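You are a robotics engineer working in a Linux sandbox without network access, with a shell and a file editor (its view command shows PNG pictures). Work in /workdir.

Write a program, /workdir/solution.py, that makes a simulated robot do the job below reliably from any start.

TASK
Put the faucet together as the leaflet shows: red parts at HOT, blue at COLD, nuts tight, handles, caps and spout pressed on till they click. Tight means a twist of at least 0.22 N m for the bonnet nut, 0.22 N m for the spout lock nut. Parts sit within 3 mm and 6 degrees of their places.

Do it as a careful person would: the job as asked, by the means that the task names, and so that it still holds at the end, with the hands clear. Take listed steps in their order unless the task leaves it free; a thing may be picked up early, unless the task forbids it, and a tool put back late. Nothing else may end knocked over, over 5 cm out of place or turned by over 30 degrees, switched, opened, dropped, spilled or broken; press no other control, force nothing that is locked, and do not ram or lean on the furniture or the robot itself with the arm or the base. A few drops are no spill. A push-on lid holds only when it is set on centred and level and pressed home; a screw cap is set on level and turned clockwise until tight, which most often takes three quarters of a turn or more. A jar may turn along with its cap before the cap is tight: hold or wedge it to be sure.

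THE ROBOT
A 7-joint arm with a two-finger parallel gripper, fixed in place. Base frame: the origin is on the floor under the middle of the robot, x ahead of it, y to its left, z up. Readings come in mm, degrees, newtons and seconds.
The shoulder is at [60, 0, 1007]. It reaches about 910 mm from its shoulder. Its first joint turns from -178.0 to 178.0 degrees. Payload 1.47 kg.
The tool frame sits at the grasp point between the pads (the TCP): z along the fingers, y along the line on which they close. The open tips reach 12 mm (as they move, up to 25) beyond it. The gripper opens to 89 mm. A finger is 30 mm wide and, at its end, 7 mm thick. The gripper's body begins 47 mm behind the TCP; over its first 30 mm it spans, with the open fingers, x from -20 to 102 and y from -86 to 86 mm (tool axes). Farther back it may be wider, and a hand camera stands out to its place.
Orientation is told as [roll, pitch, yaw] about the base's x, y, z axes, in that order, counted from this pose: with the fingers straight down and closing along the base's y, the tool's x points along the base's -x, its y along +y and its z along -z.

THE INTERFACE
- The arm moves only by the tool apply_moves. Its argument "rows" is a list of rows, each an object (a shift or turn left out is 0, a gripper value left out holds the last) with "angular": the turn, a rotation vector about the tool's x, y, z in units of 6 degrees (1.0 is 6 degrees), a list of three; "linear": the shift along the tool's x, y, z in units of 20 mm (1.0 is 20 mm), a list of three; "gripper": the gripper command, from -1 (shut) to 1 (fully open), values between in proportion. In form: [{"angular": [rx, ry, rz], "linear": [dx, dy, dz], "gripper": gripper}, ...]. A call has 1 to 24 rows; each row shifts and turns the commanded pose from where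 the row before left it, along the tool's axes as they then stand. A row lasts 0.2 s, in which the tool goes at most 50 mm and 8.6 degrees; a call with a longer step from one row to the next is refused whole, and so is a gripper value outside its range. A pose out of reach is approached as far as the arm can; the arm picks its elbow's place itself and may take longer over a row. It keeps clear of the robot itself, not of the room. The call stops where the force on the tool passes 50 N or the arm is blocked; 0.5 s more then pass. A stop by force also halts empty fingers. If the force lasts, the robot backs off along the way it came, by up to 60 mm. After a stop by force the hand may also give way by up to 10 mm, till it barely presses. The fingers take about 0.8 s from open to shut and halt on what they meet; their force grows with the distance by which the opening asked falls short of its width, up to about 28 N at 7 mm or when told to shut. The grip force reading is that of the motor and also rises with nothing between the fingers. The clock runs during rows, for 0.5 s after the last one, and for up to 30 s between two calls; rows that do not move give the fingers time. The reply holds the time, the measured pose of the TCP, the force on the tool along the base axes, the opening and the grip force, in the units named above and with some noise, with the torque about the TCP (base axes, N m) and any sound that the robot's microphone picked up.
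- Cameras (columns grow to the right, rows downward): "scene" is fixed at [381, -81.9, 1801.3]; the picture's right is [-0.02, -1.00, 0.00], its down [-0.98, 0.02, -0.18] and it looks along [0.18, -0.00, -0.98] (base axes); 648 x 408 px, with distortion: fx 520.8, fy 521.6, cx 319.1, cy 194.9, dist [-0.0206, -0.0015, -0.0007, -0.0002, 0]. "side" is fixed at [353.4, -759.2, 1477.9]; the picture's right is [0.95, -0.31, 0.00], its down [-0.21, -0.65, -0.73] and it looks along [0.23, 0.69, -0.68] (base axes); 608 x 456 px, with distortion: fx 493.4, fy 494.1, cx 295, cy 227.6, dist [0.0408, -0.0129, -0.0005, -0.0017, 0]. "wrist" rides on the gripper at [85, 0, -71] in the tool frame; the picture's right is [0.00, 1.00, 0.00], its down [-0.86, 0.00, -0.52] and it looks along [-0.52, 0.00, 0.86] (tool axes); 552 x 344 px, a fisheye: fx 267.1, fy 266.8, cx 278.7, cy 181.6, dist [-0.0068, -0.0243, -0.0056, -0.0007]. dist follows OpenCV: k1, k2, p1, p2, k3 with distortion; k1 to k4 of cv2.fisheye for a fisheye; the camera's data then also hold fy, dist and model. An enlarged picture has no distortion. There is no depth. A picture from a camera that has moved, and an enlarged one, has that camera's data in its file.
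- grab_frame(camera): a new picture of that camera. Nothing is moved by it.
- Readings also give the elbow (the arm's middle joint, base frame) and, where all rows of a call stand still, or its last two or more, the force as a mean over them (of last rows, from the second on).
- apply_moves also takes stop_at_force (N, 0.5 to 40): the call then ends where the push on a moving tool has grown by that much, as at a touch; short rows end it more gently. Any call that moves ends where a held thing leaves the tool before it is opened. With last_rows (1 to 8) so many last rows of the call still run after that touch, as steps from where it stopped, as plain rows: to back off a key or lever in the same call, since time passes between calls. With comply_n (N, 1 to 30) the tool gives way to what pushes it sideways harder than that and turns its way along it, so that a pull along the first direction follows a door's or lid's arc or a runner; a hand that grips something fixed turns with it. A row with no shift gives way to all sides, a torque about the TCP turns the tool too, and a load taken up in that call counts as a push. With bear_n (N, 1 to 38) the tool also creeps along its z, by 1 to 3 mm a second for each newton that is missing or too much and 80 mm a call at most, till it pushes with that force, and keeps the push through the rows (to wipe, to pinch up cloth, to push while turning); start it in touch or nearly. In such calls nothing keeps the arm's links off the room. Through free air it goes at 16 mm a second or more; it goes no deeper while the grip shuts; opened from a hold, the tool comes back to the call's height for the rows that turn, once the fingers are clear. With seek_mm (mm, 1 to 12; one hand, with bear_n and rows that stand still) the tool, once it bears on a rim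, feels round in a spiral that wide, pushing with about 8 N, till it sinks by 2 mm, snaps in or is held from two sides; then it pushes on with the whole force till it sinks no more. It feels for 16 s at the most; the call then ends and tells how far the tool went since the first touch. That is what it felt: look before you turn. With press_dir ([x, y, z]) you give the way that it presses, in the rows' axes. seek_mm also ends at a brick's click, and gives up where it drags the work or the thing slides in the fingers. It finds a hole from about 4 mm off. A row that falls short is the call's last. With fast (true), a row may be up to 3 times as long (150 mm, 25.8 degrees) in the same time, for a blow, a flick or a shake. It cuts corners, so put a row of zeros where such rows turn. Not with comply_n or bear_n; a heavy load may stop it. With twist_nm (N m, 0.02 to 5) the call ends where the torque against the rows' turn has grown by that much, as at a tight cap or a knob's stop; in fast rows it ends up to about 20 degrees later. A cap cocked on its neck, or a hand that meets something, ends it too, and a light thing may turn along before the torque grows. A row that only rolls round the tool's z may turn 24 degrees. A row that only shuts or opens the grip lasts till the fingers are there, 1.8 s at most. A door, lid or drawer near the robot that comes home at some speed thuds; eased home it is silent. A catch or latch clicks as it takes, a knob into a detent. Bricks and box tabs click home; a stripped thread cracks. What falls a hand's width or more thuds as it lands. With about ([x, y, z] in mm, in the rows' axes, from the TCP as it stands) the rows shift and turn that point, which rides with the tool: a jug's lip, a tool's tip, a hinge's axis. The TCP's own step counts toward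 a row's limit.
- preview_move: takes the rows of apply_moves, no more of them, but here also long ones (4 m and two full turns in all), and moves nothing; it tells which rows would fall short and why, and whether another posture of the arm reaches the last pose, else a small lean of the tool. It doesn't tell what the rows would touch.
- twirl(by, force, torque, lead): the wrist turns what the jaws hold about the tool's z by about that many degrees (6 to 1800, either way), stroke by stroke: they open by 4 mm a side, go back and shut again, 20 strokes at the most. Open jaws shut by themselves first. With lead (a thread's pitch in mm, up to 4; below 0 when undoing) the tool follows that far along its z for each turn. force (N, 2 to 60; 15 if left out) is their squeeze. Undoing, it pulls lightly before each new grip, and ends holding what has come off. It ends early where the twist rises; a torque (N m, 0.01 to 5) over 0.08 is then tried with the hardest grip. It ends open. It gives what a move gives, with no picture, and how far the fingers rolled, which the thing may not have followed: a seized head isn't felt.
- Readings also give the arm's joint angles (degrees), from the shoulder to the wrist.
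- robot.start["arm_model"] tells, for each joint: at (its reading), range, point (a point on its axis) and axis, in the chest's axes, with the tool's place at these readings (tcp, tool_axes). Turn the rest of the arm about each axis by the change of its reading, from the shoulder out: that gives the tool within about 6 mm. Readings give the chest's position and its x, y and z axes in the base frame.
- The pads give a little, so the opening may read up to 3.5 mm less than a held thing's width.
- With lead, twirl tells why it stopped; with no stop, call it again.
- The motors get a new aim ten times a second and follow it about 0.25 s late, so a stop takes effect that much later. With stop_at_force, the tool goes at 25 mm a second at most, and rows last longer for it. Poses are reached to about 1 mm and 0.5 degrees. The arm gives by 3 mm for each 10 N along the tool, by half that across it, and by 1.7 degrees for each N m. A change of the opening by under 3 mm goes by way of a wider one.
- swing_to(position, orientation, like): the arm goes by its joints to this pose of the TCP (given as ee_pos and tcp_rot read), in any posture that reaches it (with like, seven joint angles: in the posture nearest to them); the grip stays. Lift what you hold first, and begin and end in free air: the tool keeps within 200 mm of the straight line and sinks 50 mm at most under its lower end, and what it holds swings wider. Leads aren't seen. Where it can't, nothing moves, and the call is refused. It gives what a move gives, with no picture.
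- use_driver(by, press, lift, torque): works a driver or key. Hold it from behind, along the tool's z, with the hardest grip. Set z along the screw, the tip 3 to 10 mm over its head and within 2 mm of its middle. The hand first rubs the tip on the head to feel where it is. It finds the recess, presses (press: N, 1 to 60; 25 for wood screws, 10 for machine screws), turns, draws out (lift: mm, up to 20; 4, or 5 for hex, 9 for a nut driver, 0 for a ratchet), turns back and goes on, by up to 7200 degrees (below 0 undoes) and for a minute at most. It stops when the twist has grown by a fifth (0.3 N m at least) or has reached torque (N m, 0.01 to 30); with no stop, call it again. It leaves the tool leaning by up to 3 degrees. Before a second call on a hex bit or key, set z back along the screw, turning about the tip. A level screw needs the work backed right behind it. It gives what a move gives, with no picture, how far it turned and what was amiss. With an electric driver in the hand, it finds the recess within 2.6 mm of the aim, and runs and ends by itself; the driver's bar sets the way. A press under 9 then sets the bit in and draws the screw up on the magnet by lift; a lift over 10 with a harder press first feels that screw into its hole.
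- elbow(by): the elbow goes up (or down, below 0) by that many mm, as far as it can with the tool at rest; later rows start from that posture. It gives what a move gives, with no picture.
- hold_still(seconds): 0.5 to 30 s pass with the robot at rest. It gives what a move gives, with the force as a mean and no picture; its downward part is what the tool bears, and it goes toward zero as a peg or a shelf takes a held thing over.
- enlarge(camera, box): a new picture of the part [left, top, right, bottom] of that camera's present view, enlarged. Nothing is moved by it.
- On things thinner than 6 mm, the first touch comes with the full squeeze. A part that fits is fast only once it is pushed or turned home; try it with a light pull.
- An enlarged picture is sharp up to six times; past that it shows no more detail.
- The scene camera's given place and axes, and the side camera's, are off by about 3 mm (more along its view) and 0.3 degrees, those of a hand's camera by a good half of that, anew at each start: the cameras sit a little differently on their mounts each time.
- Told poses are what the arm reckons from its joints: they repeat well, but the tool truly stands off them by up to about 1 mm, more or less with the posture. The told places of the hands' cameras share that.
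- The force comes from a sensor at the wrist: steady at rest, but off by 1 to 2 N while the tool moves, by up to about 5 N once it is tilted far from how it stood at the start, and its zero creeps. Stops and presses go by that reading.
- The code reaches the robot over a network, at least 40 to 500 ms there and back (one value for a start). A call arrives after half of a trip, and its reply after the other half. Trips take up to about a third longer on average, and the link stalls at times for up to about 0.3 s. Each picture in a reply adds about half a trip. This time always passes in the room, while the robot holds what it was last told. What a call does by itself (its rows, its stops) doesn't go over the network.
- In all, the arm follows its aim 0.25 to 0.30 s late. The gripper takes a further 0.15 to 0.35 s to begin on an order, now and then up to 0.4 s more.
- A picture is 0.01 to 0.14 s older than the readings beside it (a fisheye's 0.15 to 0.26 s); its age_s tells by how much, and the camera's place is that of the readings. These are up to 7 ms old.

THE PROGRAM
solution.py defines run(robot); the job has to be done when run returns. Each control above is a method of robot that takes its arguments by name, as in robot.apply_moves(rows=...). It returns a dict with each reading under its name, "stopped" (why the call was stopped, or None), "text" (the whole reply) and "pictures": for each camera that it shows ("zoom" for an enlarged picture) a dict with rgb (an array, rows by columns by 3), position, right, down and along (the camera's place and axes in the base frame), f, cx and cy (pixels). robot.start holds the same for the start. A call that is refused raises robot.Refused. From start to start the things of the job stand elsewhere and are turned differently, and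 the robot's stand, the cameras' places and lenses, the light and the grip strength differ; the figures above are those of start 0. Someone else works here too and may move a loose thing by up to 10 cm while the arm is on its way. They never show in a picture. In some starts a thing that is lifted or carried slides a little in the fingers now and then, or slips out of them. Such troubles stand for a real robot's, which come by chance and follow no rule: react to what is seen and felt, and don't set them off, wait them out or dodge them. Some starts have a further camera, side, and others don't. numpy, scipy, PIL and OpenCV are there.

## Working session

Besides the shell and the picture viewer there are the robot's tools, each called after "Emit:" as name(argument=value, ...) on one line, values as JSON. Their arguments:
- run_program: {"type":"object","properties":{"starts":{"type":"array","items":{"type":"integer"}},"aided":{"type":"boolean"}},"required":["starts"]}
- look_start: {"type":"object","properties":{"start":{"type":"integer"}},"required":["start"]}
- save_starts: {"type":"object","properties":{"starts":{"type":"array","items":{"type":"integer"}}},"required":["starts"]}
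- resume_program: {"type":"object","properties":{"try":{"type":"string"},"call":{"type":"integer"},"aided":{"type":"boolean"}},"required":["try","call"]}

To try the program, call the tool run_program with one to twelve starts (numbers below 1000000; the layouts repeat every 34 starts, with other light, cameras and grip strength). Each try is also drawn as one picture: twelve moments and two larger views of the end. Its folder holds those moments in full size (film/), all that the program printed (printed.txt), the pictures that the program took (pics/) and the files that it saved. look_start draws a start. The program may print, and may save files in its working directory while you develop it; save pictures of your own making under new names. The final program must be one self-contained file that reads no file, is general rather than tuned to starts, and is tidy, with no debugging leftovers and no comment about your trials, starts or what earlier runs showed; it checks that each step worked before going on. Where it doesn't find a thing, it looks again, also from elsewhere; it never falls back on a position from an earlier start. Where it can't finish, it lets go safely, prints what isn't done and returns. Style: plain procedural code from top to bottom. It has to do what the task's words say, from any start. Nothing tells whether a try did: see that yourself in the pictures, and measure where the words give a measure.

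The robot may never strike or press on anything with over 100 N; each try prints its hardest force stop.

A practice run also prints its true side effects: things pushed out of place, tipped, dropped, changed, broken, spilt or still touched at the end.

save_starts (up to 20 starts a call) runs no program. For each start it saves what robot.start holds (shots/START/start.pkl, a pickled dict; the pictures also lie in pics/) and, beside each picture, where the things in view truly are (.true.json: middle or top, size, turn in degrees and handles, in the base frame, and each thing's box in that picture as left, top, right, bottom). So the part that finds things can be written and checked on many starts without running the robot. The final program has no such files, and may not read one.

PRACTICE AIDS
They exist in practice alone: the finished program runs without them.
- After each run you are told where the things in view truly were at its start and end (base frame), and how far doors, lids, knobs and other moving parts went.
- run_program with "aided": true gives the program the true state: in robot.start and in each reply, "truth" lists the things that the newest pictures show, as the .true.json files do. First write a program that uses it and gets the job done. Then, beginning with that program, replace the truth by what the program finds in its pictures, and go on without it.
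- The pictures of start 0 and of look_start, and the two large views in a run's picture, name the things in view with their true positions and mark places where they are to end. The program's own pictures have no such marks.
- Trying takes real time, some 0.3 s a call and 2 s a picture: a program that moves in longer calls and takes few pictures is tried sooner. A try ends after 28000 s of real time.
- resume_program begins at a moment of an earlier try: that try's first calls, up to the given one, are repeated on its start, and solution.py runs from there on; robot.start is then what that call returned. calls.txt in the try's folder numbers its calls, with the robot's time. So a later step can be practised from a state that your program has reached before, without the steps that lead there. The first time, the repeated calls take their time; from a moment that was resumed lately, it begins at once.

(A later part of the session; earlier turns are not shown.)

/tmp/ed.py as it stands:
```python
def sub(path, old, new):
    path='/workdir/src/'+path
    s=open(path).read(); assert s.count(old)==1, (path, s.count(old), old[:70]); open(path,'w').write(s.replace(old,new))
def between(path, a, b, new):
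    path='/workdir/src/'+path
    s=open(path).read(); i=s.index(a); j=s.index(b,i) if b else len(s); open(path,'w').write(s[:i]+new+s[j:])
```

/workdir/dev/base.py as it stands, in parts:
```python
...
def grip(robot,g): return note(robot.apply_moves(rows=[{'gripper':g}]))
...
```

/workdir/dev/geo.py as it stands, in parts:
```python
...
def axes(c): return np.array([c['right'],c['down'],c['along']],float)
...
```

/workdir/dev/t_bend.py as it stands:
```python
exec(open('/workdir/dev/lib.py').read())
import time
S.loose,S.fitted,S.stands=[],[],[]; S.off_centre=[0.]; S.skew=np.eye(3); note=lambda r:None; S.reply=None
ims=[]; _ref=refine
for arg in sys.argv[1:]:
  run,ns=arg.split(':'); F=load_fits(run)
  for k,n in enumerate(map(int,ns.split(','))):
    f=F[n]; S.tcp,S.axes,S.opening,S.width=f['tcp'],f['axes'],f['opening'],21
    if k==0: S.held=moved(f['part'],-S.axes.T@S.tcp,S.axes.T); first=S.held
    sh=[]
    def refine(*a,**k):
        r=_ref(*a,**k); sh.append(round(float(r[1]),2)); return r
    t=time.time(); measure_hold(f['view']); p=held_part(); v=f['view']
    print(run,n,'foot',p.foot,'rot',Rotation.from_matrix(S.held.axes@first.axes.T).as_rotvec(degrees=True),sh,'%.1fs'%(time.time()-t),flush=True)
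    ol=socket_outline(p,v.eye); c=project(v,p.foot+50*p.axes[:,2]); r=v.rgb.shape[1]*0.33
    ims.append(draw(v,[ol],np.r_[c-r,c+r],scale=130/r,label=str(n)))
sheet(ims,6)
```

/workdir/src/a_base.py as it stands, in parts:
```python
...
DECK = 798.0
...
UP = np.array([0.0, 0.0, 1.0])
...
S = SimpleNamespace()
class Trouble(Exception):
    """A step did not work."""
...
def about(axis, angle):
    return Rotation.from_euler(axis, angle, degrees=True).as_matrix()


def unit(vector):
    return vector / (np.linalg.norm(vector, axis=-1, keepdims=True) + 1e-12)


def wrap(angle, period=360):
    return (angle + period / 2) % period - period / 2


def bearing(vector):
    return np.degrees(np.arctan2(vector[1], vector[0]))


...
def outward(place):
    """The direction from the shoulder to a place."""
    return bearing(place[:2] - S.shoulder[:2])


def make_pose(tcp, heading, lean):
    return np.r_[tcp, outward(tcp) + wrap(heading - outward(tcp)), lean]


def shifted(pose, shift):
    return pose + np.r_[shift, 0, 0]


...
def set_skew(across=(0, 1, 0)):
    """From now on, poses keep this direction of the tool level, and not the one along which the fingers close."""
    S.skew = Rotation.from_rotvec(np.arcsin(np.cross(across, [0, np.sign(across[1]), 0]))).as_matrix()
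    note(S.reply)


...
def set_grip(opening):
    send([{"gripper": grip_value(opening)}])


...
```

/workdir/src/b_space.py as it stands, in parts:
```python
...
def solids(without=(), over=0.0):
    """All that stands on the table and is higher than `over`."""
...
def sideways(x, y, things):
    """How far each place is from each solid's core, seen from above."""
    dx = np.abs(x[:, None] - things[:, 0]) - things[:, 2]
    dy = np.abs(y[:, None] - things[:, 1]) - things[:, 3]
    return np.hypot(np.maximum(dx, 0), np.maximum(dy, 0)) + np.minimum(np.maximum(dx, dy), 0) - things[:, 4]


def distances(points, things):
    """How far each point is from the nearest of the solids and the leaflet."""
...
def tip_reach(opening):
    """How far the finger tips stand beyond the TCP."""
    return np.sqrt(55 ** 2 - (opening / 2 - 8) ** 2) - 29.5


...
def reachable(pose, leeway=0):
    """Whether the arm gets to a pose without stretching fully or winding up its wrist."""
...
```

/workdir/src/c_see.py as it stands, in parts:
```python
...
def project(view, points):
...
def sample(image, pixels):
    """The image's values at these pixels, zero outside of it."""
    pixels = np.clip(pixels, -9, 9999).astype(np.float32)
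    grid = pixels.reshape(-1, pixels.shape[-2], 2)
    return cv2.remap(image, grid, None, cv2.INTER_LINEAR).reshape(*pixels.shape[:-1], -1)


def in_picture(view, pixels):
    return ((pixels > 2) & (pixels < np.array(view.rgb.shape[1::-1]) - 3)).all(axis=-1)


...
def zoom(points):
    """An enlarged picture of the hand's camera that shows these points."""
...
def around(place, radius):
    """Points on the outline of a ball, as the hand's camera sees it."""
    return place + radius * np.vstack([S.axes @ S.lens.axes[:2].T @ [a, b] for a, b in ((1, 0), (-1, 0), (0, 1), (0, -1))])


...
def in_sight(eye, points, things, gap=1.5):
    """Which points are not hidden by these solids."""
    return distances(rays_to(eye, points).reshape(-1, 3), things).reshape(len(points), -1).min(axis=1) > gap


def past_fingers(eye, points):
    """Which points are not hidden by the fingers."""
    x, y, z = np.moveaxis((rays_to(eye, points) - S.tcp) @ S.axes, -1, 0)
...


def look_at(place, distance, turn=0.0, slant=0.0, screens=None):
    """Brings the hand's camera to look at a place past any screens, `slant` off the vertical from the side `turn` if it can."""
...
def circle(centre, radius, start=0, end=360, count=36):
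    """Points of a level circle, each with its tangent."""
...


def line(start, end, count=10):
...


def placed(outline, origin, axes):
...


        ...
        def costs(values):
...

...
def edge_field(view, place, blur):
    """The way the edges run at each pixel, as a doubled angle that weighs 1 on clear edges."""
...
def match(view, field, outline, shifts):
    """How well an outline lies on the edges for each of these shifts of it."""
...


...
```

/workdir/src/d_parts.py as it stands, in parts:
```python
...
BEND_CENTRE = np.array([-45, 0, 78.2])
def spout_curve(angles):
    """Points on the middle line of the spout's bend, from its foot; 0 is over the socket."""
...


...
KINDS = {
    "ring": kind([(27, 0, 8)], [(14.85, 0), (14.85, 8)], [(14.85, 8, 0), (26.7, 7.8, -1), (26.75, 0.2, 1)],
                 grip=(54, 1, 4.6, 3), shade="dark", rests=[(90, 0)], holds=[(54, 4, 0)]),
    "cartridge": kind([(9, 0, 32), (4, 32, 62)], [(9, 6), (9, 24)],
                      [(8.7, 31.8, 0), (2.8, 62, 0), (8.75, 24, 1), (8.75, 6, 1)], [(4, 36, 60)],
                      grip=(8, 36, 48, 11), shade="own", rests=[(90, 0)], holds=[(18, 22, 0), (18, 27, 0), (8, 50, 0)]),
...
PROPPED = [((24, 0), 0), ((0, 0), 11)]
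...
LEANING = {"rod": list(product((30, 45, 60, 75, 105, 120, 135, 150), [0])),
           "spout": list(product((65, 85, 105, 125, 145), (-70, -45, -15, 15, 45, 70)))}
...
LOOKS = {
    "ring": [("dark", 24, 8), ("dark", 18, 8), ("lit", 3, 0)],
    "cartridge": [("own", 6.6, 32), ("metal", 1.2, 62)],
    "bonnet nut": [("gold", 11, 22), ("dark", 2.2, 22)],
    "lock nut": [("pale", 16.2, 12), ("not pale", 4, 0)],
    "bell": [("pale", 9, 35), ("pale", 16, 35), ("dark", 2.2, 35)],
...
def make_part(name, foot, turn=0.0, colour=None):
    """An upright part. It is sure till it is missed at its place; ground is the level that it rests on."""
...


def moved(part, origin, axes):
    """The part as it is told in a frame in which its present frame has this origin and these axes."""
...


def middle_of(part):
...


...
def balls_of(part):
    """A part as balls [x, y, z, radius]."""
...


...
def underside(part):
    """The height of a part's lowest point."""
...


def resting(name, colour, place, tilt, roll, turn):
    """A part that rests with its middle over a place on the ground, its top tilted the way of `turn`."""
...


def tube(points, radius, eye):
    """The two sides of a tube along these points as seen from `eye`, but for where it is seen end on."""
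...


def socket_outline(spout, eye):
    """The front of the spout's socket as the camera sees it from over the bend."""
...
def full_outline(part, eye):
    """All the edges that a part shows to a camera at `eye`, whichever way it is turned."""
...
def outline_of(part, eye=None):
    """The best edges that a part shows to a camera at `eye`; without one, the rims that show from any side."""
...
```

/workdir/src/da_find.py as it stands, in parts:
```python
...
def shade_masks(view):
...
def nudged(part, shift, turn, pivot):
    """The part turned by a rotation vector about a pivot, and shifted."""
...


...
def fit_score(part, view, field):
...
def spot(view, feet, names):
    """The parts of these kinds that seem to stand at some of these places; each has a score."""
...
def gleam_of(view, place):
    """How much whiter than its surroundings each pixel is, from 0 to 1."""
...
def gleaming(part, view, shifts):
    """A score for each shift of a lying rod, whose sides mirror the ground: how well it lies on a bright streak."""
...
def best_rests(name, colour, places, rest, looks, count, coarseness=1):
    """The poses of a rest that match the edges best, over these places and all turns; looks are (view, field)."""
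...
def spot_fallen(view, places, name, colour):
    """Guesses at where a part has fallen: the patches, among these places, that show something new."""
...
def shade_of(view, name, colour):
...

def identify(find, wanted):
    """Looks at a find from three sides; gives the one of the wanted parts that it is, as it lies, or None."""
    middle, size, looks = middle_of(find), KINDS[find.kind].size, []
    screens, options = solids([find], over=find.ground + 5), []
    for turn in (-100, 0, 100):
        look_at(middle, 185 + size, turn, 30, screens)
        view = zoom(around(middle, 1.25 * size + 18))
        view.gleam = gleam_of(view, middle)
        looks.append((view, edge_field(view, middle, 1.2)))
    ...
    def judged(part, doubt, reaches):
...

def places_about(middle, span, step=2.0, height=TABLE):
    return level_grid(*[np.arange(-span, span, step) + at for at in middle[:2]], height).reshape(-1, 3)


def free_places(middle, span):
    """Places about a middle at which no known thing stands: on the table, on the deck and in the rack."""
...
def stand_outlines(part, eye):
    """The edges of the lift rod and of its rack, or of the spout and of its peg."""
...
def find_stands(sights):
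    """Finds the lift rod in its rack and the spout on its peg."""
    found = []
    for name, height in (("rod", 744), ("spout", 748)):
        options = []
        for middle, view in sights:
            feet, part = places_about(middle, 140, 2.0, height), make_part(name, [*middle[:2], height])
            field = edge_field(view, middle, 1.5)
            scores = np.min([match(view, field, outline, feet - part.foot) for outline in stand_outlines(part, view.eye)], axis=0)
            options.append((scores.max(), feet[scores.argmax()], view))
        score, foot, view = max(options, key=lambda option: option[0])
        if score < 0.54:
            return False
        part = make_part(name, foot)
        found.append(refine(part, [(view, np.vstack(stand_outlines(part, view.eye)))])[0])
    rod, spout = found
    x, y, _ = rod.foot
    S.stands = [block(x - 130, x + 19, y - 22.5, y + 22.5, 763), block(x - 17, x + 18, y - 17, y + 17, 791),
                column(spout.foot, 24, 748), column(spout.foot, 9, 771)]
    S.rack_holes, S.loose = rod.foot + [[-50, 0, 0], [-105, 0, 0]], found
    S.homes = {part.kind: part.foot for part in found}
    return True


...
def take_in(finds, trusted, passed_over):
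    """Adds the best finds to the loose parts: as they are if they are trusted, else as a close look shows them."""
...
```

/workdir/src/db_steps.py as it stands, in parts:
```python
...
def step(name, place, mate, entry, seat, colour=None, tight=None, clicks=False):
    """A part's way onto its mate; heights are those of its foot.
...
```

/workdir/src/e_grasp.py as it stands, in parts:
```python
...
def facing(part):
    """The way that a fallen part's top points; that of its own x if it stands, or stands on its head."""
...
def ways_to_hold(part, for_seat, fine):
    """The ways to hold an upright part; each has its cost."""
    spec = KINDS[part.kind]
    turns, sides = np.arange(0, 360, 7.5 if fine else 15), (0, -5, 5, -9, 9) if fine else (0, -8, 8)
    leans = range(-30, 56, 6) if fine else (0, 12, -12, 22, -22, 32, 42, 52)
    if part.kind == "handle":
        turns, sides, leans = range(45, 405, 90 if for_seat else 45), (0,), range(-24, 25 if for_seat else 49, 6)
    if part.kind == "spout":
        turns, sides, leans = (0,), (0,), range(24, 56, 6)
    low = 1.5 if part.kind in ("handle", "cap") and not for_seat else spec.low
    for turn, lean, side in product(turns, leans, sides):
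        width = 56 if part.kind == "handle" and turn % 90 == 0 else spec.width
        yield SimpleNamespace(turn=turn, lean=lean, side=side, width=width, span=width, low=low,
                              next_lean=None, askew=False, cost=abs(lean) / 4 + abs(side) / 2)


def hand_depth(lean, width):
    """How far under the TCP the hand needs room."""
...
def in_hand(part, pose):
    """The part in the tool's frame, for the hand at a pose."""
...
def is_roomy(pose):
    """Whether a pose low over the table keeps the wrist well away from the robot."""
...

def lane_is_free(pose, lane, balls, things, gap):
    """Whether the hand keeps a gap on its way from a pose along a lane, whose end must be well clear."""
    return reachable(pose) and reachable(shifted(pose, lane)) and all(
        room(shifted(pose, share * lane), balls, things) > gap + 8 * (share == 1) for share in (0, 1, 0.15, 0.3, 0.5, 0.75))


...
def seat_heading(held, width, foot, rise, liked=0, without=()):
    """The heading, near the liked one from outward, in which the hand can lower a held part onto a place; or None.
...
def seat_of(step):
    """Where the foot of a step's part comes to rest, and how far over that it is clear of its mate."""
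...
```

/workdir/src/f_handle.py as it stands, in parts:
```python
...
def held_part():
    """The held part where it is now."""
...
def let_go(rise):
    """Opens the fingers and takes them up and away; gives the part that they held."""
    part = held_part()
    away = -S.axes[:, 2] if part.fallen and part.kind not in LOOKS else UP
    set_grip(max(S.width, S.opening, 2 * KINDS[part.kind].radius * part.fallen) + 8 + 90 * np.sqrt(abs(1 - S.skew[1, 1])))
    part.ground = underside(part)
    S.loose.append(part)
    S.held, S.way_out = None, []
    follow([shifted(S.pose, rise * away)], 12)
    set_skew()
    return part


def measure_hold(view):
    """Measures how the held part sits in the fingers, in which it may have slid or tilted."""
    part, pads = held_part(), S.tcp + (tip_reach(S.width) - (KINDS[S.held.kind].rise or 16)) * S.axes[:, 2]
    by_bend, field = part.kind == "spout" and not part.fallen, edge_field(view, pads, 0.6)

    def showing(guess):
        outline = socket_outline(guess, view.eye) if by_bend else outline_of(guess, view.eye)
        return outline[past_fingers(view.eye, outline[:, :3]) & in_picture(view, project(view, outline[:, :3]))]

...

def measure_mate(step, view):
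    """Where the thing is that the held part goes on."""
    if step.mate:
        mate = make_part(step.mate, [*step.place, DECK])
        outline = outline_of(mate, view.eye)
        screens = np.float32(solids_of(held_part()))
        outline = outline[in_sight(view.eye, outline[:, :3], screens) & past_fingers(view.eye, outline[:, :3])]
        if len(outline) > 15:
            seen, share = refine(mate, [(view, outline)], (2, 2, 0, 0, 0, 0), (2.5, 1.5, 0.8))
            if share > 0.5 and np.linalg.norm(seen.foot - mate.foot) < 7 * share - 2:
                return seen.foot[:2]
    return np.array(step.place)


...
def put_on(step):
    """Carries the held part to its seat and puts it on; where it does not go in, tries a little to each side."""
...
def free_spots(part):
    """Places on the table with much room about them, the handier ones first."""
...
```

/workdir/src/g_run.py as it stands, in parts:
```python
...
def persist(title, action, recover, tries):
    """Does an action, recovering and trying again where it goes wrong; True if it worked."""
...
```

```bash
cd /workdir; awk '/STEP spout/{p=1} p' runs/068_start118/log.txt | grep -v "fitted spout\|settle" | cut -c1-200
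```

```text
  1050  == STEP spout on the middle post real 36 calls 25
  1050   pick spout [  53.1 -250.5  748. ] pose [  36.6 -250.3  866.1   -0.    24. ] side 0 slack 14
  1053     fit 9 look_closely spout at [  52.9 -250.7  748. ] d [-0.2 -0.2  0. ] rot [0.  0.  0.2] share 0.92 n 76
  1060   picked open 20.7 grip 27.6 held [-32.8   0.2 114.3] j [10.5, 58.9, 14.4, 52.9, -0.6, 48.1, -29.8]
  1069    ease left 0.0 push [-0.1  0.1 -2.8]
  1080  !! install Trouble the spout has shifted in the fingers | pose [-18.1   0.3 989.8   0.1  23.9] open 20.7
  1094   set down  spout mid [-144.7   -0.3  799.9] tilt 0 facing -9 under 738.1 score 0.60 pose [-116.7   -2.9  921.9   -9.5   23.6] j [21.9, 7.3, 14.8, 125.3, -4.8, 24.0, 4.2]
  1108   finds [] missing [('spout', None)] real 73
  1108   finds [('spout', [-151, -36, 754], 92, 0.96), ('spout', [-144, -56, 754], 92, 0.96), ('spout', [-145, 0, 800], 0, 0.6), ('spout', [8, -250, 810], 0, 0.6), ('spout', [-65, -27, 754], 92, 0.33)
  1123   identify 15  spout mid [-150.6  -36.3  754. ] tilt 92 facing 0 under 740.0 score 0.96 ->  spout mid [-143.3  -12.1  753.6] tilt 93 facing -151 under 740.0 score 0.73 21s
  1123  survey [('spout', [-68, -22, 757], 0.73)] missing []
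  1123  == STEP spout on the middle post real 94 calls 56
  1123   pick spout [-67.8 -21.9 757.2] pose [-143.4  -62.8  772.2   28.7   61. ] side -10 slack 12  spout mid [-143.3  -12.1  753.6] tilt 93 facing -151 under 740.0 score 0.73 depth 5 hold (21, 73, 0
  1141     fit 16 look_closely spout at [-68.3 -22.2 757.2] d [-0.4 -0.4  0. ] rot [ 0. -0.  0.] share 0.66 n 116
  1147   picked open 20.7 grip 27.8 held [29.1  0.4 82. ] j [-15.4, 36.2, 33.4, 123.9, 97.9, 34.9, -156.4]
  1156     fit 22 measure_mate post at [  0.2   0.2 798. ] d [0.2 0.2 0. ] rot [0. 0. 0.] share 0.97 n 37
  1165    lower 4 gap 8.9 F [ 0.   0.7 -1.6] xy [ 0.6 -1.5] 
  1168    lower 11 gap 6.3 F [-1.   0.4  0.9] xy [ 0.8 -1.4] 
  1170    lower 3 gap 6.1 F [-0.1  0.3 -1. ] xy [ 0.6 -1.3] 
  1184    ease left -6.6 push [-1.9  0.1 13.7]
  1186    lower 3 gap 0.7 F [-0.8  0.1  0.7] xy [ 0.1 -1.2] 
  1193     fit 23 seen_on_mate spout at [ -0.1  -0.5 835. ] d [-0.1 -0.5 -1. ] rot [ 0.   0.  -0.2] share 0.75 n 104
  1193   pick spout [ -0.1  -0.5 835. ] pose [-14.2  -9.  953.1  31.8  24. ] side 0 slack 14
  1196     fit 24 look_closely spout at [ -0.3  -1.1 835. ] d [-0.2  0.4  0. ] rot [0.  0.  0.3] share 0.76 n 102
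  1203   picked open 20.7 grip 28.3 held [-32.6   0.2 114.7] j [23.4, 27.1, 11.6, 90.0, 16.0, 47.5, -54.1]
  1205    ease left 1.2 push [-0.6  0.4 -2.7]
  1211     ~ ['heard: snap'] F [ 3.1  2.6 -0.5] open 20.7 pose [-16.4   0.8 953.   -0.1  24.1]
  1211    lower 4 gap 7.0 F [ 3.1  2.6 -0.5] xy [ 0.6 -0.2] click
  1218     fit 25 seen_on_mate spout at [  0.2  -0.5 827.8] d [ 0.2 -0.5 -2.2] rot [ 0.   0.  -0.3] share 0.91 n 106
```

```bash
cd /workdir; cp -r src /tmp/src_bak_068; awk 'length>124{print FILENAME":"FNR": "$0}' src/*.py; awk 'length>120' src/*.py | wc -l; python3 -m pyflakes --version; cat dev/build.py
```

```text
src/b_space.py:118:     links = csr_matrix(((np.linalg.norm(cells[a] - cells[b], axis=1) + 0.1) * (costs[a] + costs[b]), (a, b)), (len(cells),) * 2)
src/b_space.py:191:         for x, (turn, lean) in product((-180, -100), ((0, 0), (0, 55), (S.pose[3] - outward(S.pose), S.pose[4]), (60, 30), (-60, 30))):
src/c_see.py:82:     """Brings the hand's camera to look at a place past any screens, `slant` off the vertical from the side `turn` if it can."""
src/c_see.py:227:         lines += [line([-42, 141.9 * np.sign(y), DECK], [54, 141.9 * np.sign(y), DECK], 14), circle([0, y, 822], 10.4, count=20)]
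src/c_see.py:264:     scores = {turn: match(views[0], field, placed(outline, 0, about("z", turn)), shifts) for turn in np.arange(-7, 7.1, 0.7)}
src/d_parts.py:28:         rests=[(0, 0), *rests], width=grip[0], low=grip[1], high=grip[2], rise=grip[3], radius=radius, length=core[:, 2].max(),
src/d_parts.py:46:                  grip=(44.5, 14, 24, 9), shade="pale", rests=[(97, 0), (180, 0)], holds=[(44.5, 23, 0), (44.5, 28, 0), (52, 2, 0)]),
src/d_parts.py:50:                    grip=(43.2, 5, 8.5, 11), shade="pale", rests=[(55, 45), (180, 45)], holds=[(44, 17.5, 16.5), (44, 17.5, -16.5)]),
src/d_parts.py:52:                 grip=(17.6, 6.8, 9.3, 3), shade="own", rests=[(46, 0), (90, 0), (180, 0)], holds=[(17.6, 10, 0), (17.6, 7.5, 0)]),
src/d_parts.py:127:     rims = [part.foot[2] + height * z - radius * np.hypot(x, y) for radius, *ends in KINDS[part.kind].drums for height in ends]
src/da_find.py:173:         lies_on = np.mean([match(view, field, outline, np.zeros((1, 3))) for (view, outline), (_, field) in zip(pairs, looks)])
src/da_find.py:174:         shaded = np.mean([sample(shade_of(view, part.kind, part.colour), project(view, points)).mean() for view, _ in looks])
src/da_find.py:195:             options.append(judged(max(rolled, key=lambda part: sum(fit_score(part, *look) for look in blurred)), 0.06, (4, 2.5)))
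src/da_find.py:220:         lines = tube(spout_curve(np.linspace(20, 160, 24)), 10, (eye - part.foot) @ part.axes), circle([0, 0, 0], 23.9, -125, 125, 40)
src/da_find.py:236:             scores = np.min([match(view, field, outline, feet - part.foot) for outline in stand_outlines(part, view.eye)], axis=0)
src/da_find.py:303:         take_in([find for middle, view in sights for find in spot(view, free_places(middle, 190), names)], not before, passed_over)
src/da_find.py:305:             finds = [find for item in missing() for middle, view in sights for find in spot_fallen(view, free_places(middle, 190), *item)]
src/e_grasp.py:112:             way.askew, way.cost = True, way.cost + abs(way.lean) / 8 + (way.span - way.width) / 2 + abs(wrap(way.turn, 180)) / 10
src/e_grasp.py:156:         options = [(way, pose) for way, pose in options if pose is not None and reachable(pose) and (is_roomy(pose) or not part.fallen)]
src/e_grasp.py:157:         options.sort(key=lambda option: option[0].cost + abs(option[1][3] - outward(option[1])) / 100 + abs(option[1][3] - S.pose[3]) / 300)
src/e_grasp.py:207:                 will_seat[key] = seat_heading(in_hand(part, grasp.pose), grasp.width, *seat_of(step), without=[part]) is not None
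src/f_handle.py:128:         shifts = np.array([S.axes @ [x, 0, 0] - slide * UP for x in (-2, 0, 2) for slide in range(-10, 11 if by_bend else 21, 2)])
src/f_handle.py:132:             rolls, roll_axis = np.arange(-22, 22.1, 1.1), unit(np.cross(part.axes[:, 1], pads - part.foot - part.axes @ BEND_CENTRE))
src/f_handle.py:208:     aside = {"rod": [0, 45 if S.held.fallen else 16, 0], "spout": [0, 0, 0]}.get(step.kind, [-KINDS[step.kind].radius - 6, 0, 0])
src/f_handle.py:293:     options = [make_part(step.kind, np.r_[step.place, height], turn, step.colour) for height, turn in product(heights, turns)]
src/f_handle.py:308:         shaded -= sample(shade_masks(view)["gold"], project(view, np.linspace(part.foot + 5 * UP, [*step.place, step.top], 9))).mean()
src/f_handle.py:343:     free = sideways(*spots[:, :2].T, solids()).min(axis=1) - (KINDS[part.kind].size if part.fallen else KINDS[part.kind].radius)
src/f_handle.py:360:     spots = [spot for spot in free_spots(held_part()) if away_from is None or np.linalg.norm(spot - middle_of(away_from)) > 115]
src/f_handle.py:363:         pose = make_pose(place - [*middle_of(part)[:2], min(underside(part), -hand_depth(lean, S.width) * S.held.fallen)], outward(place) + side, lean)
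src/f_handle.py:364:         lying = resting(part.kind, part.colour, place, *KINDS[part.kind].rests[1 if part.axes[2, 1] > 0 else -1], facing(part))
src/f_handle.py:437:     """Takes the spout that sits loosely on its post by its bend, turns it to the front a little higher up, and presses it on."""
src/g_run.py:22:         if persist("putting it back", lambda: put_on(step(S.held.kind, (x, y), None, 771 if z > 746 else 791, z)), back_off, 1):
58
import glob,sys
s=''.join(open(f).read().rstrip('\n')+'\n\n\n' for f in sorted(glob.glob('/workdir/src/*.py'))).rstrip('\n')+'\n'
for h in sys.argv[1:]: s+='\n\n'+open(f'/workdir/dev/{h}.py').read()
open('/workdir/solution.py','w').write(s); compile(s,'s','exec'); print(len(s.split('\n')),'lines')
python3.13: No module named pyflakes
```

```bash
cd /workdir; python3 - <<'E'
exec(open('/tmp/ed.py').read())
sub('b_space.py','''    links = csr_matrix(((np.linalg.norm(cells[a] - cells[b], axis=1) + 0.1) * (costs[a] + costs[b]), (a, b)), (len(cells),) * 2)
''','''    lengths = np.linalg.norm(cells[a] - cells[b], axis=1) + 0.1
    links = csr_matrix((lengths * (costs[a] + costs[b]), (a, b)), (len(cells),) * 2)
''')
sub('b_space.py','''        for x, (turn, lean) in product((-180, -100), ((0, 0), (0, 55), (S.pose[3] - outward(S.pose), S.pose[4]), (60, 30), (-60, 30))):
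''','''        as_it_is = S.pose[3] - outward(S.pose), S.pose[4]
        for x, (turn, lean) in product((-180, -100), ((0, 0), (0, 55), as_it_is, (60, 30), (-60, 30))):
''')
sub('c_see.py','''"""Brings the hand's camera to look at a place past any screens, `slant` off the vertical from the side `turn` if it can."""''',
'''"""Points the hand's camera at a place past any screens; if it can, `slant` off the vertical from the side `turn`."""''')
sub('c_see.py','''        lines += [line([-42, 141.9 * np.sign(y), DECK], [54, 141.9 * np.sign(y), DECK], 14), circle([0, y, 822], 10.4, count=20)]
''','''        end = 141.9 * np.sign(y)
        lines += [line([-42, end, DECK], [54, end, DECK], 14), circle([0, y, 822], 10.4, count=20)]
''')
sub('c_see.py','''    scores = {turn: match(views[0], field, placed(outline, 0, about("z", turn)), shifts) for turn in np.arange(-7, 7.1, 0.7)}
''','''    scores = {turn: match(views[0], field, placed(outline, 0, about("z", turn)), shifts)
              for turn in np.arange(-7, 7.1, 0.7)}
''')
sub('d_parts.py','''        rests=[(0, 0), *rests], width=grip[0], low=grip[1], high=grip[2], rise=grip[3], radius=radius, length=core[:, 2].max(),
        middle=(core.min(axis=0) + core.max(axis=0)) / 2, size=np.hypot(np.hypot(*np.ptp(core, axis=0)[::2]) / 2, radius))
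''','''        rests=[(0, 0), *rests], width=grip[0], low=grip[1], high=grip[2], rise=grip[3], radius=radius,
        length=core[:, 2].max(), middle=(core.min(axis=0) + core.max(axis=0)) / 2,
        size=np.hypot(np.hypot(*np.ptp(core, axis=0)[::2]) / 2, radius))
''')
sub('d_parts.py','''rests=[(97, 0), (180, 0)], holds=''','''rests=[(97, 0), (180, 0)],
                 holds=''')
sub('d_parts.py','''rests=[(55, 45), (180, 45)], holds=''','''rests=[(55, 45), (180, 45)],
                   holds=''')
sub('d_parts.py','''rests=[(46, 0), (90, 0), (180, 0)], holds=''','''rests=[(46, 0), (90, 0), (180, 0)],
                holds=''')
sub('d_parts.py','''    rims = [part.foot[2] + height * z - radius * np.hypot(x, y) for radius, *ends in KINDS[part.kind].drums for height in ends]
''','''    rims = [part.foot[2] + height * z - radius * np.hypot(x, y)
            for radius, *ends in KINDS[part.kind].drums for height in ends]
''')
between('da_find.py','def identify(','def places_about','''def judged(part, looks, screens, doubt=0.0, reaches=(4, 2.5)):
    """A guess at how a part lies, fitted to the looks at it, with a score for how well it explains them."""
    views, no_shift = [view for view, _ in looks], np.zeros((1, 3))

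    def showing(part):
        outlines = [(view, full_outline(part, view.eye)) for view in views]
        return [(view, outline[in_sight(view.eye, outline[:, :3], screens) | (np.arange(len(outline)) % 8 == 0)])
                for view, outline in outlines]

    lies_flat = part.kind == "rod" and abs(part.axes[2, 2]) < 0.06
    spread = np.array((1, 1, 0.05, 0.05, 0.05, 2) if lies_flat else (1, 1, 1, 2, 2, 2))
    for scale, stage in ((4, reaches), (3, (2.5, 1.2))):
        part, share = refine(part, showing(part), tuple(scale * spread), stage, pivot=middle_of(part))
    points, (x, y, _) = balls_of(part)[:, :3], middle_of(part)
    lies_on = np.mean([match(*look, outline, no_shift) for look, (_, outline) in zip(looks, showing(part))])
    shaded = np.mean([sample(shade_of(view, part.kind, part.colour), project(view, points)).mean() for view in views])
    height, sunk = underside(part) - part.ground, -distances(points, screens).min()
    hidden = 1 - np.mean([in_sight(view.eye, points, screens, 0) for view in views])
    beside_deck, in_leaflet = part.ground == DECK and (abs(x - 6) > 50 or abs(y) > 144), x > 78 and abs(y) < 245
    part.score = (share + lies_on) / 2 * (shaded > 0.08) + np.mean([gleaming(part, view, no_shift) for view in views])
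    part.score -= doubt + beside_deck + in_leaflet + max(0, -(height + 2) / 12, (height - 2) / 80)
    part.score -= max(sunk - 3, 0) / 100 + max(hidden - 0.3, 0) / 3
    return part


def leaning_guesses(find, looks, screens):
    """The likeliest ways in which a fallen rod or spout leans against something."""
    middle = middle_of(find)
    blurred = [(view, edge_field(view, middle, 2.5)) for view, _ in looks]
    places = places_about(middle, KINDS[find.kind].size, 4, find.ground)
    guesses = [best_rests(find.kind, None, places, rest, blurred, 1, 3)[0] for rest in LEANING[find.kind]]
    for guess in sorted(guesses, key=lambda guess: -guess.score)[:3]:
        guess = judged(guess, looks, screens, reaches=(9, 6, 4))
        rolled = [nudged(guess, 0, roll * guess.axes[:, 2], guess.foot) for roll in range(-42, 43, 6)]
        yield max(rolled, key=lambda part: sum(fit_score(part, *look) for look in blurred))


def identify(find, wanted):
    """Looks at a find from three sides; gives the one of the wanted parts that it is, as it lies, or None."""
    middle, size, looks = middle_of(find), KINDS[find.kind].size, []
    screens, options = solids([find], over=find.ground + 5), []
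    for turn in (-100, 0, 100):
        look_at(middle, 185 + size, turn, 30, screens)
        view = zoom(around(middle, 1.25 * size + 18))
        view.gleam = gleam_of(view, middle)
        looks.append((view, edge_field(view, middle, 1.2)))
    places = places_about(middle, 10 + size / 2.5, 1.2 + size / 80, find.ground)
    for name, colour in [item for item in wanted if item[0] == find.kind or item[0] in LOOKS]:
        for rest, raised in [(rest, 0) for rest in KINDS[name].rests] + PROPPED * (name in LOOKS):
            for guess in best_rests(name, colour, places + raised * UP, rest, looks, 2 if name in LOOKS else 4):
                guess.ground = find.ground
                options.append(judged(guess, looks, screens, 0.06 * ((rest, raised) in PROPPED)))
    if find.kind in LEANING and find.fallen and max(option.score for option in options) < 0.56:
        options += [judged(guess, looks, screens, 0.06) for guess in leaning_guesses(find, looks, screens)]
    part = max(options, key=lambda option: option.score)
    part.fallen = part.axes[2, 2] < 0.985
    part.foot[2] += max(part.ground - underside(part), 0)
    if not part.fallen and underside(part) < part.ground + 2:
        part.foot[2], part.axes = part.ground, about("z", bearing(part.axes[:, 0]))
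    return part if part.score > 0.47 else None


''')
sub('da_find.py','''        lines = tube(spout_curve(np.linspace(20, 160, 24)), 10, (eye - part.foot) @ part.axes), circle([0, 0, 0], 23.9, -125, 125, 40)
''','''        bend = tube(spout_curve(np.linspace(20, 160, 24)), 10, (eye - part.foot) @ part.axes)
        lines = bend, circle([0, 0, 0], 23.9, -125, 125, 40)
''')
sub('da_find.py','''            field = edge_field(view, middle, 1.5)
            scores = np.min([match(view, field, outline, feet - part.foot) for outline in stand_outlines(part, view.eye)], axis=0)
''','''            field, outlines = edge_field(view, middle, 1.5), stand_outlines(part, view.eye)
            scores = np.min([match(view, field, outline, feet - part.foot) for outline in outlines], axis=0)
''')
sub('da_find.py','''        take_in([find for middle, view in sights for find in spot(view, free_places(middle, 190), names)], not before, passed_over)
''','''        finds = [find for middle, view in sights for find in spot(view, free_places(middle, 190), names)]
        take_in(finds, not before, passed_over)
''')
sub('da_find.py','''for middle, view in sights for find in spot_fallen(''','''for middle, view in sights
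                     for find in spot_fallen(''')
sub('e_grasp.py','''            way.askew, way.cost = True, way.cost + abs(way.lean) / 8 + (way.span - way.width) / 2 + abs(wrap(way.turn, 180)) / 10
''','''            way.askew = True
            way.cost += abs(way.lean) / 8 + (way.span - way.width) / 2 + abs(wrap(way.turn, 180)) / 10
''')
sub('e_grasp.py','''        options = [(way, pose) for way, pose in options if pose is not None and reachable(pose) and (is_roomy(pose) or not part.fallen)]
        options.sort(key=lambda option: option[0].cost + abs(option[1][3] - outward(option[1])) / 100 + abs(option[1][3] - S.pose[3]) / 300)
''','''        options = [(way, pose) for way, pose in options
                   if pose is not None and reachable(pose) and (is_roomy(pose) or not part.fallen)]
        options.sort(key=lambda option: option[0].cost + turning_cost(option[1]))
''')
sub('e_grasp.py','''def lane_is_free(''','''def turning_cost(pose):
    """How much speaks against a pose's heading: how far it is from outward, and from the present one."""
    return abs(pose[3] - outward(pose)) / 100 + abs(pose[3] - S.pose[3]) / 300


def lane_is_free(''')
sub('e_grasp.py','''                will_seat[key] = seat_heading(in_hand(part, grasp.pose), grasp.width, *seat_of(step), without=[part]) is not None
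''','''                held = in_hand(part, grasp.pose)
                will_seat[key] = seat_heading(held, grasp.width, *seat_of(step), without=[part]) is not None
''')
between('f_handle.py','def measure_hold(','def measure_mate','''def slips_of(part, pads, rolled):
    """The ways in which a held part may have turned about the pads, each with how far; a bend may have rolled as well."""
    rolls, axis = range(-5, 6) if part.kind == "rod" or part.fallen else [0], S.axes[:, 0]
    if rolled:
        rolls, axis = np.arange(-22, 22.1, 1.1), unit(np.cross(part.axes[:, 1], pads - part.foot - part.axes @ BEND_CENTRE))
    for tilt, roll in product(np.arange(-32, 32.1, min(110 / np.linalg.norm(part.foot - pads), 4)), rolls):
        yield nudged(nudged(part, 0, roll * axis, pads), 0, tilt * S.axes[:, 1], pads), abs(tilt) + abs(roll)


def measure_hold(view):
    """Measures how the held part sits in the fingers, in which it may have slid or tilted."""
    part, pads = held_part(), S.tcp + (tip_reach(S.width) - (KINDS[S.held.kind].rise or 16)) * S.axes[:, 2]
    by_bend, field = part.kind == "spout" and not part.fallen, edge_field(view, pads, 0.6)

    def showing(guess):
        outline = socket_outline(guess, view.eye) if by_bend else outline_of(guess, view.eye)
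        return outline[past_fingers(view.eye, outline[:, :3]) & in_picture(view, project(view, outline[:, :3]))]

    def scores(guess, shifts):
        outline = showing(guess)
        return match(view, field, outline, shifts) * min(len(outline) / 30, 1) if len(outline) else np.zeros(len(shifts))

    def fitted(guess):
        spread = (1.5, 1.5, 0.6, 3, 2, 3) if part.fallen else (1.5, 1.5, 0.6, 0.5, 2, 0)
        seen, share = refine(guess, [(view, showing(guess))], spread, (2.2, 1), S.axes, pads)
        return seen, share, (share + scores(seen, np.zeros((1, 3)))[0]) / 2 - abs(seen.foot[2] - part.foot[2]) / 200

    seen, share, score = fitted(part)
    if share < 0.8 or part.kind not in LOOKS:
        slides, guesses = product((-2, 0, 2), range(-10, 11 if by_bend else 21, 2)), []
        shifts = np.array([S.axes @ [x, 0, 0] - slide * UP for x, slide in slides])
        for guess, turned in slips_of(part, pads, by_bend and share < 0.85):
            found = scores(guess, shifts) - (np.linalg.norm(shifts, axis=1) + turned) / 200
            guesses.append((found.max(), moved(guess, shifts[found.argmax()], np.eye(3))))
        guesses.sort(key=lambda guess: -guess[0])
        other = max((fitted(guess) for _, guess in guesses[:4]), key=lambda found: found[2])
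        if other[2] > score + 0.06:
            seen, share, score = other
    if by_bend and (share < 0.6 or abs(seen.axes[:, 1] @ S.axes[:, 1]) < 0.9):
        S.next_lean = S.pose[4]
        raise Trouble("the spout has shifted in the fingers")
    if share > 0.45:
        S.held = moved(seen, -S.axes.T @ S.tcp, S.axes.T)
        S.off_centre.append(S.held.foot[1])
    if by_bend:
        set_skew(S.held.axes[:, 1])
    if part.kind in LOOKS and (share <= 0.45 or seen.axes[2, 2] < 0.978):
        raise Trouble(f"the {part.kind} has shifted in the fingers")


''')
sub('f_handle.py','''    aside = {"rod": [0, 45 if S.held.fallen else 16, 0], "spout": [0, 0, 0]}.get(step.kind, [-KINDS[step.kind].radius - 6, 0, 0])
    pose = shifted(over, about("z", over[3]) @ aside)
''','''    back = KINDS[step.kind].radius + 6 if step.kind in LOOKS else 0
    aside = (45 if S.held.fallen else 16) if step.kind == "rod" else 0
    pose = shifted(over, about("z", over[3]) @ [-back, aside, 0])
''')
sub('f_handle.py','''    options = [make_part(step.kind, np.r_[step.place, height], turn, step.colour) for height, turn in product(heights, turns)]
''','''    options = [make_part(step.kind, [*step.place, z], turn, step.colour) for z, turn in product(heights, turns)]
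''')
sub('f_handle.py','''        shaded -= sample(shade_masks(view)["gold"], project(view, np.linspace(part.foot + 5 * UP, [*step.place, step.top], 9))).mean()
''','''        post = np.linspace(part.foot + 5 * UP, [*step.place, step.top], 9)
        shaded -= sample(shade_masks(view)["gold"], project(view, post)).mean()
''')
sub('f_handle.py','''    free = sideways(*spots[:, :2].T, solids()).min(axis=1) - (KINDS[part.kind].size if part.fallen else KINDS[part.kind].radius)
''','''    spec = KINDS[part.kind]
    free = sideways(*spots[:, :2].T, solids()).min(axis=1) - (spec.size if part.fallen else spec.radius)
''')
sub('f_handle.py','''    spots = [spot for spot in free_spots(held_part()) if away_from is None or np.linalg.norm(spot - middle_of(away_from)) > 115]
''','''    spots = free_spots(held_part())
    if away_from:
        spots = spots[np.linalg.norm(spots - middle_of(away_from), axis=1) > 115]
''')
sub('f_handle.py','''        pose = make_pose(place - [*middle_of(part)[:2], min(underside(part), -hand_depth(lean, S.width) * S.held.fallen)], outward(place) + side, lean)
        lying = resting(part.kind, part.colour, place, *KINDS[part.kind].rests[1 if part.axes[2, 1] > 0 else -1], facing(part))
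''','''        lowest = min(underside(part), -hand_depth(lean, S.width) * S.held.fallen)
        pose = make_pose(place - [*middle_of(part)[:2], lowest], outward(place) + side, lean)
        rest = KINDS[part.kind].rests[1 if part.axes[2, 1] > 0 else -1]
        lying = resting(part.kind, part.colour, place, *rest, facing(part))
''')
sub('f_handle.py','''"""Takes the spout that sits loosely on its post by its bend, turns it to the front a little higher up, and presses it on."""''',
'''"""Takes the spout that sits loosely on its post by its bend, lifts and turns it to the front, and presses it on."""''')
sub('g_run.py','''        if persist("putting it back", lambda: put_on(step(S.held.kind, (x, y), None, 771 if z > 746 else 791, z)), back_off, 1):
''','''        way_back = step(S.held.kind, (x, y), None, 771 if S.held.kind == "spout" else 791, z)
        if persist("putting it back", lambda: put_on(way_back), back_off, 1):
''')
sub('f_handle.py','''    set_grip(max(S.width, S.opening, 2 * KINDS[part.kind].radius * part.fallen) + 8 + 90 * np.sqrt(abs(1 - S.skew[1, 1])))
''','''    slack = 8 + rise * np.hypot(S.skew[0, 1], S.skew[2, 1]) * 1.5
    set_grip(max(S.width, S.opening, 2 * KINDS[part.kind].radius * part.fallen) + slack)
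''')
E
python3 dev/build.py hooks; awk 'length>124{print FILENAME":"FNR": "$0}' src/*.py; sed -i 's/^exec(open(.\/workdir\/dev\/lib.py.).read()/&/' dev/t_rod.py; echo 'S.skew=np.eye(3)' >> dev/lib.py
python3 dev/t_rod.py 035_start8:92 065_start118:5 | cut -c1-150; python3 dev/t_bend.py 066_start76:76 057_start104:92; cat dev/t_ident.py | head -20 | cut -c1-200; grep -n "identify" runs/05[789]*107/log.txt | head -4 | cut -c1-220
```

```text
2074 lines
035_start8 92 mid [-73.35 255.73 745.65] tilt 88 facing 90 under 740.0 score 0.83 gl 0.23 | was mid [-75.03 255.8  746.45] tilt 87 facing 90 under 740
065_start118 5 mid [-66.89  75.35 745.62] tilt 88 facing -93 under 740.0 score 0.86 gl 0.23 | was mid [-64.84  72.75 745.68] tilt 87 facing 81 under 7
066_start76 76 foot [ 12.73 -18.59 871.44] rot [ -5.94   7.9  -14.02] [0.51, 0.89, 0.89, 0.8, 0.87] 1.5s
057_start104 92 foot [ 15.92   1.38 874.98] rot [-0.03  8.97  0.97] [0.48, 0.86, 0.83, 0.83, 0.72] 1.4s
exec(open('/workdir/dev/lib.py').read())
import time
S.loose,S.fitted,S.stands=[],[],[]
def desc(p): return p and f"{p.colour or ''} {p.kind} mid {middle_of(p)} tilt {np.degrees(np.arccos(np.clip(p.axes[2,2],-1,1))):.0f} facing {facing(p):.0f} under {underside(p):.1f} score {p.score:.2f}
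ims=[]
for arg in sys.argv[1:]:
    run,ns=arg.split(':'); F=load_fits(run)
    for n in ([int(x) for x in ns.split(',')] if ns else [n for n in F if F[n]['who']=='identify' and F[n]['seen']]):
        f=F[n]; vs=[unpack(v) for v in f['views']]; it=iter(vs)
        look_at=lambda *a,**k:None; zoom=lambda *a:next(it); around=lambda *a:None; solids=lambda *a,**k:f['screens']
        t=time.time(); p=identify(f['part'],f['wanted'])
        print(run,n,'was',desc(f['seen']),'| now',desc(p),'%.0fs'%(time.time()-t),flush=True)
        ims.append(draw(vs[1],[full_outline(p,vs[1].eye)] if p else [],scale=330/vs[1].rgb.shape[1],label=f'{run} {n}'))
sheet(ims,4)
runs/057_start107/log.txt:192:  1182   identify 86  spout mid [ -82.1 -118.1  754. ] tilt 92 facing 0 under 740.0 score 0.96 -> None 31s
runs/057_start107/log.txt:193:  1224   identify 87  spout mid [ -73.8 -142.1  754. ] tilt 92 facing 0 under 740.0 score 0.96 -> None 34s
runs/057_start107/log.txt:194:  1264   identify 88  spout mid [ -73. -125.  754.] tilt 92 facing 0 under 740.0 score 0.95 -> None 29s
runs/057_start107/log.txt:195:  1291   identify 89  spout mid [ 16.5 -91.1 812. ] tilt 92 facing 0 under 798.0 score 0.94 -> None 25s
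```

```bash
cd /workdir; python3 dev/t_ident.py 057_start107:86 | cut -c1-220; python3 dev/build.py hooks
```

```text
057_start107 86 was None | now  spout mid [ -51.46 -120.37  786.61] tilt 106 facing 128 under 740.0 score 0.62 54s
2074 lines
```

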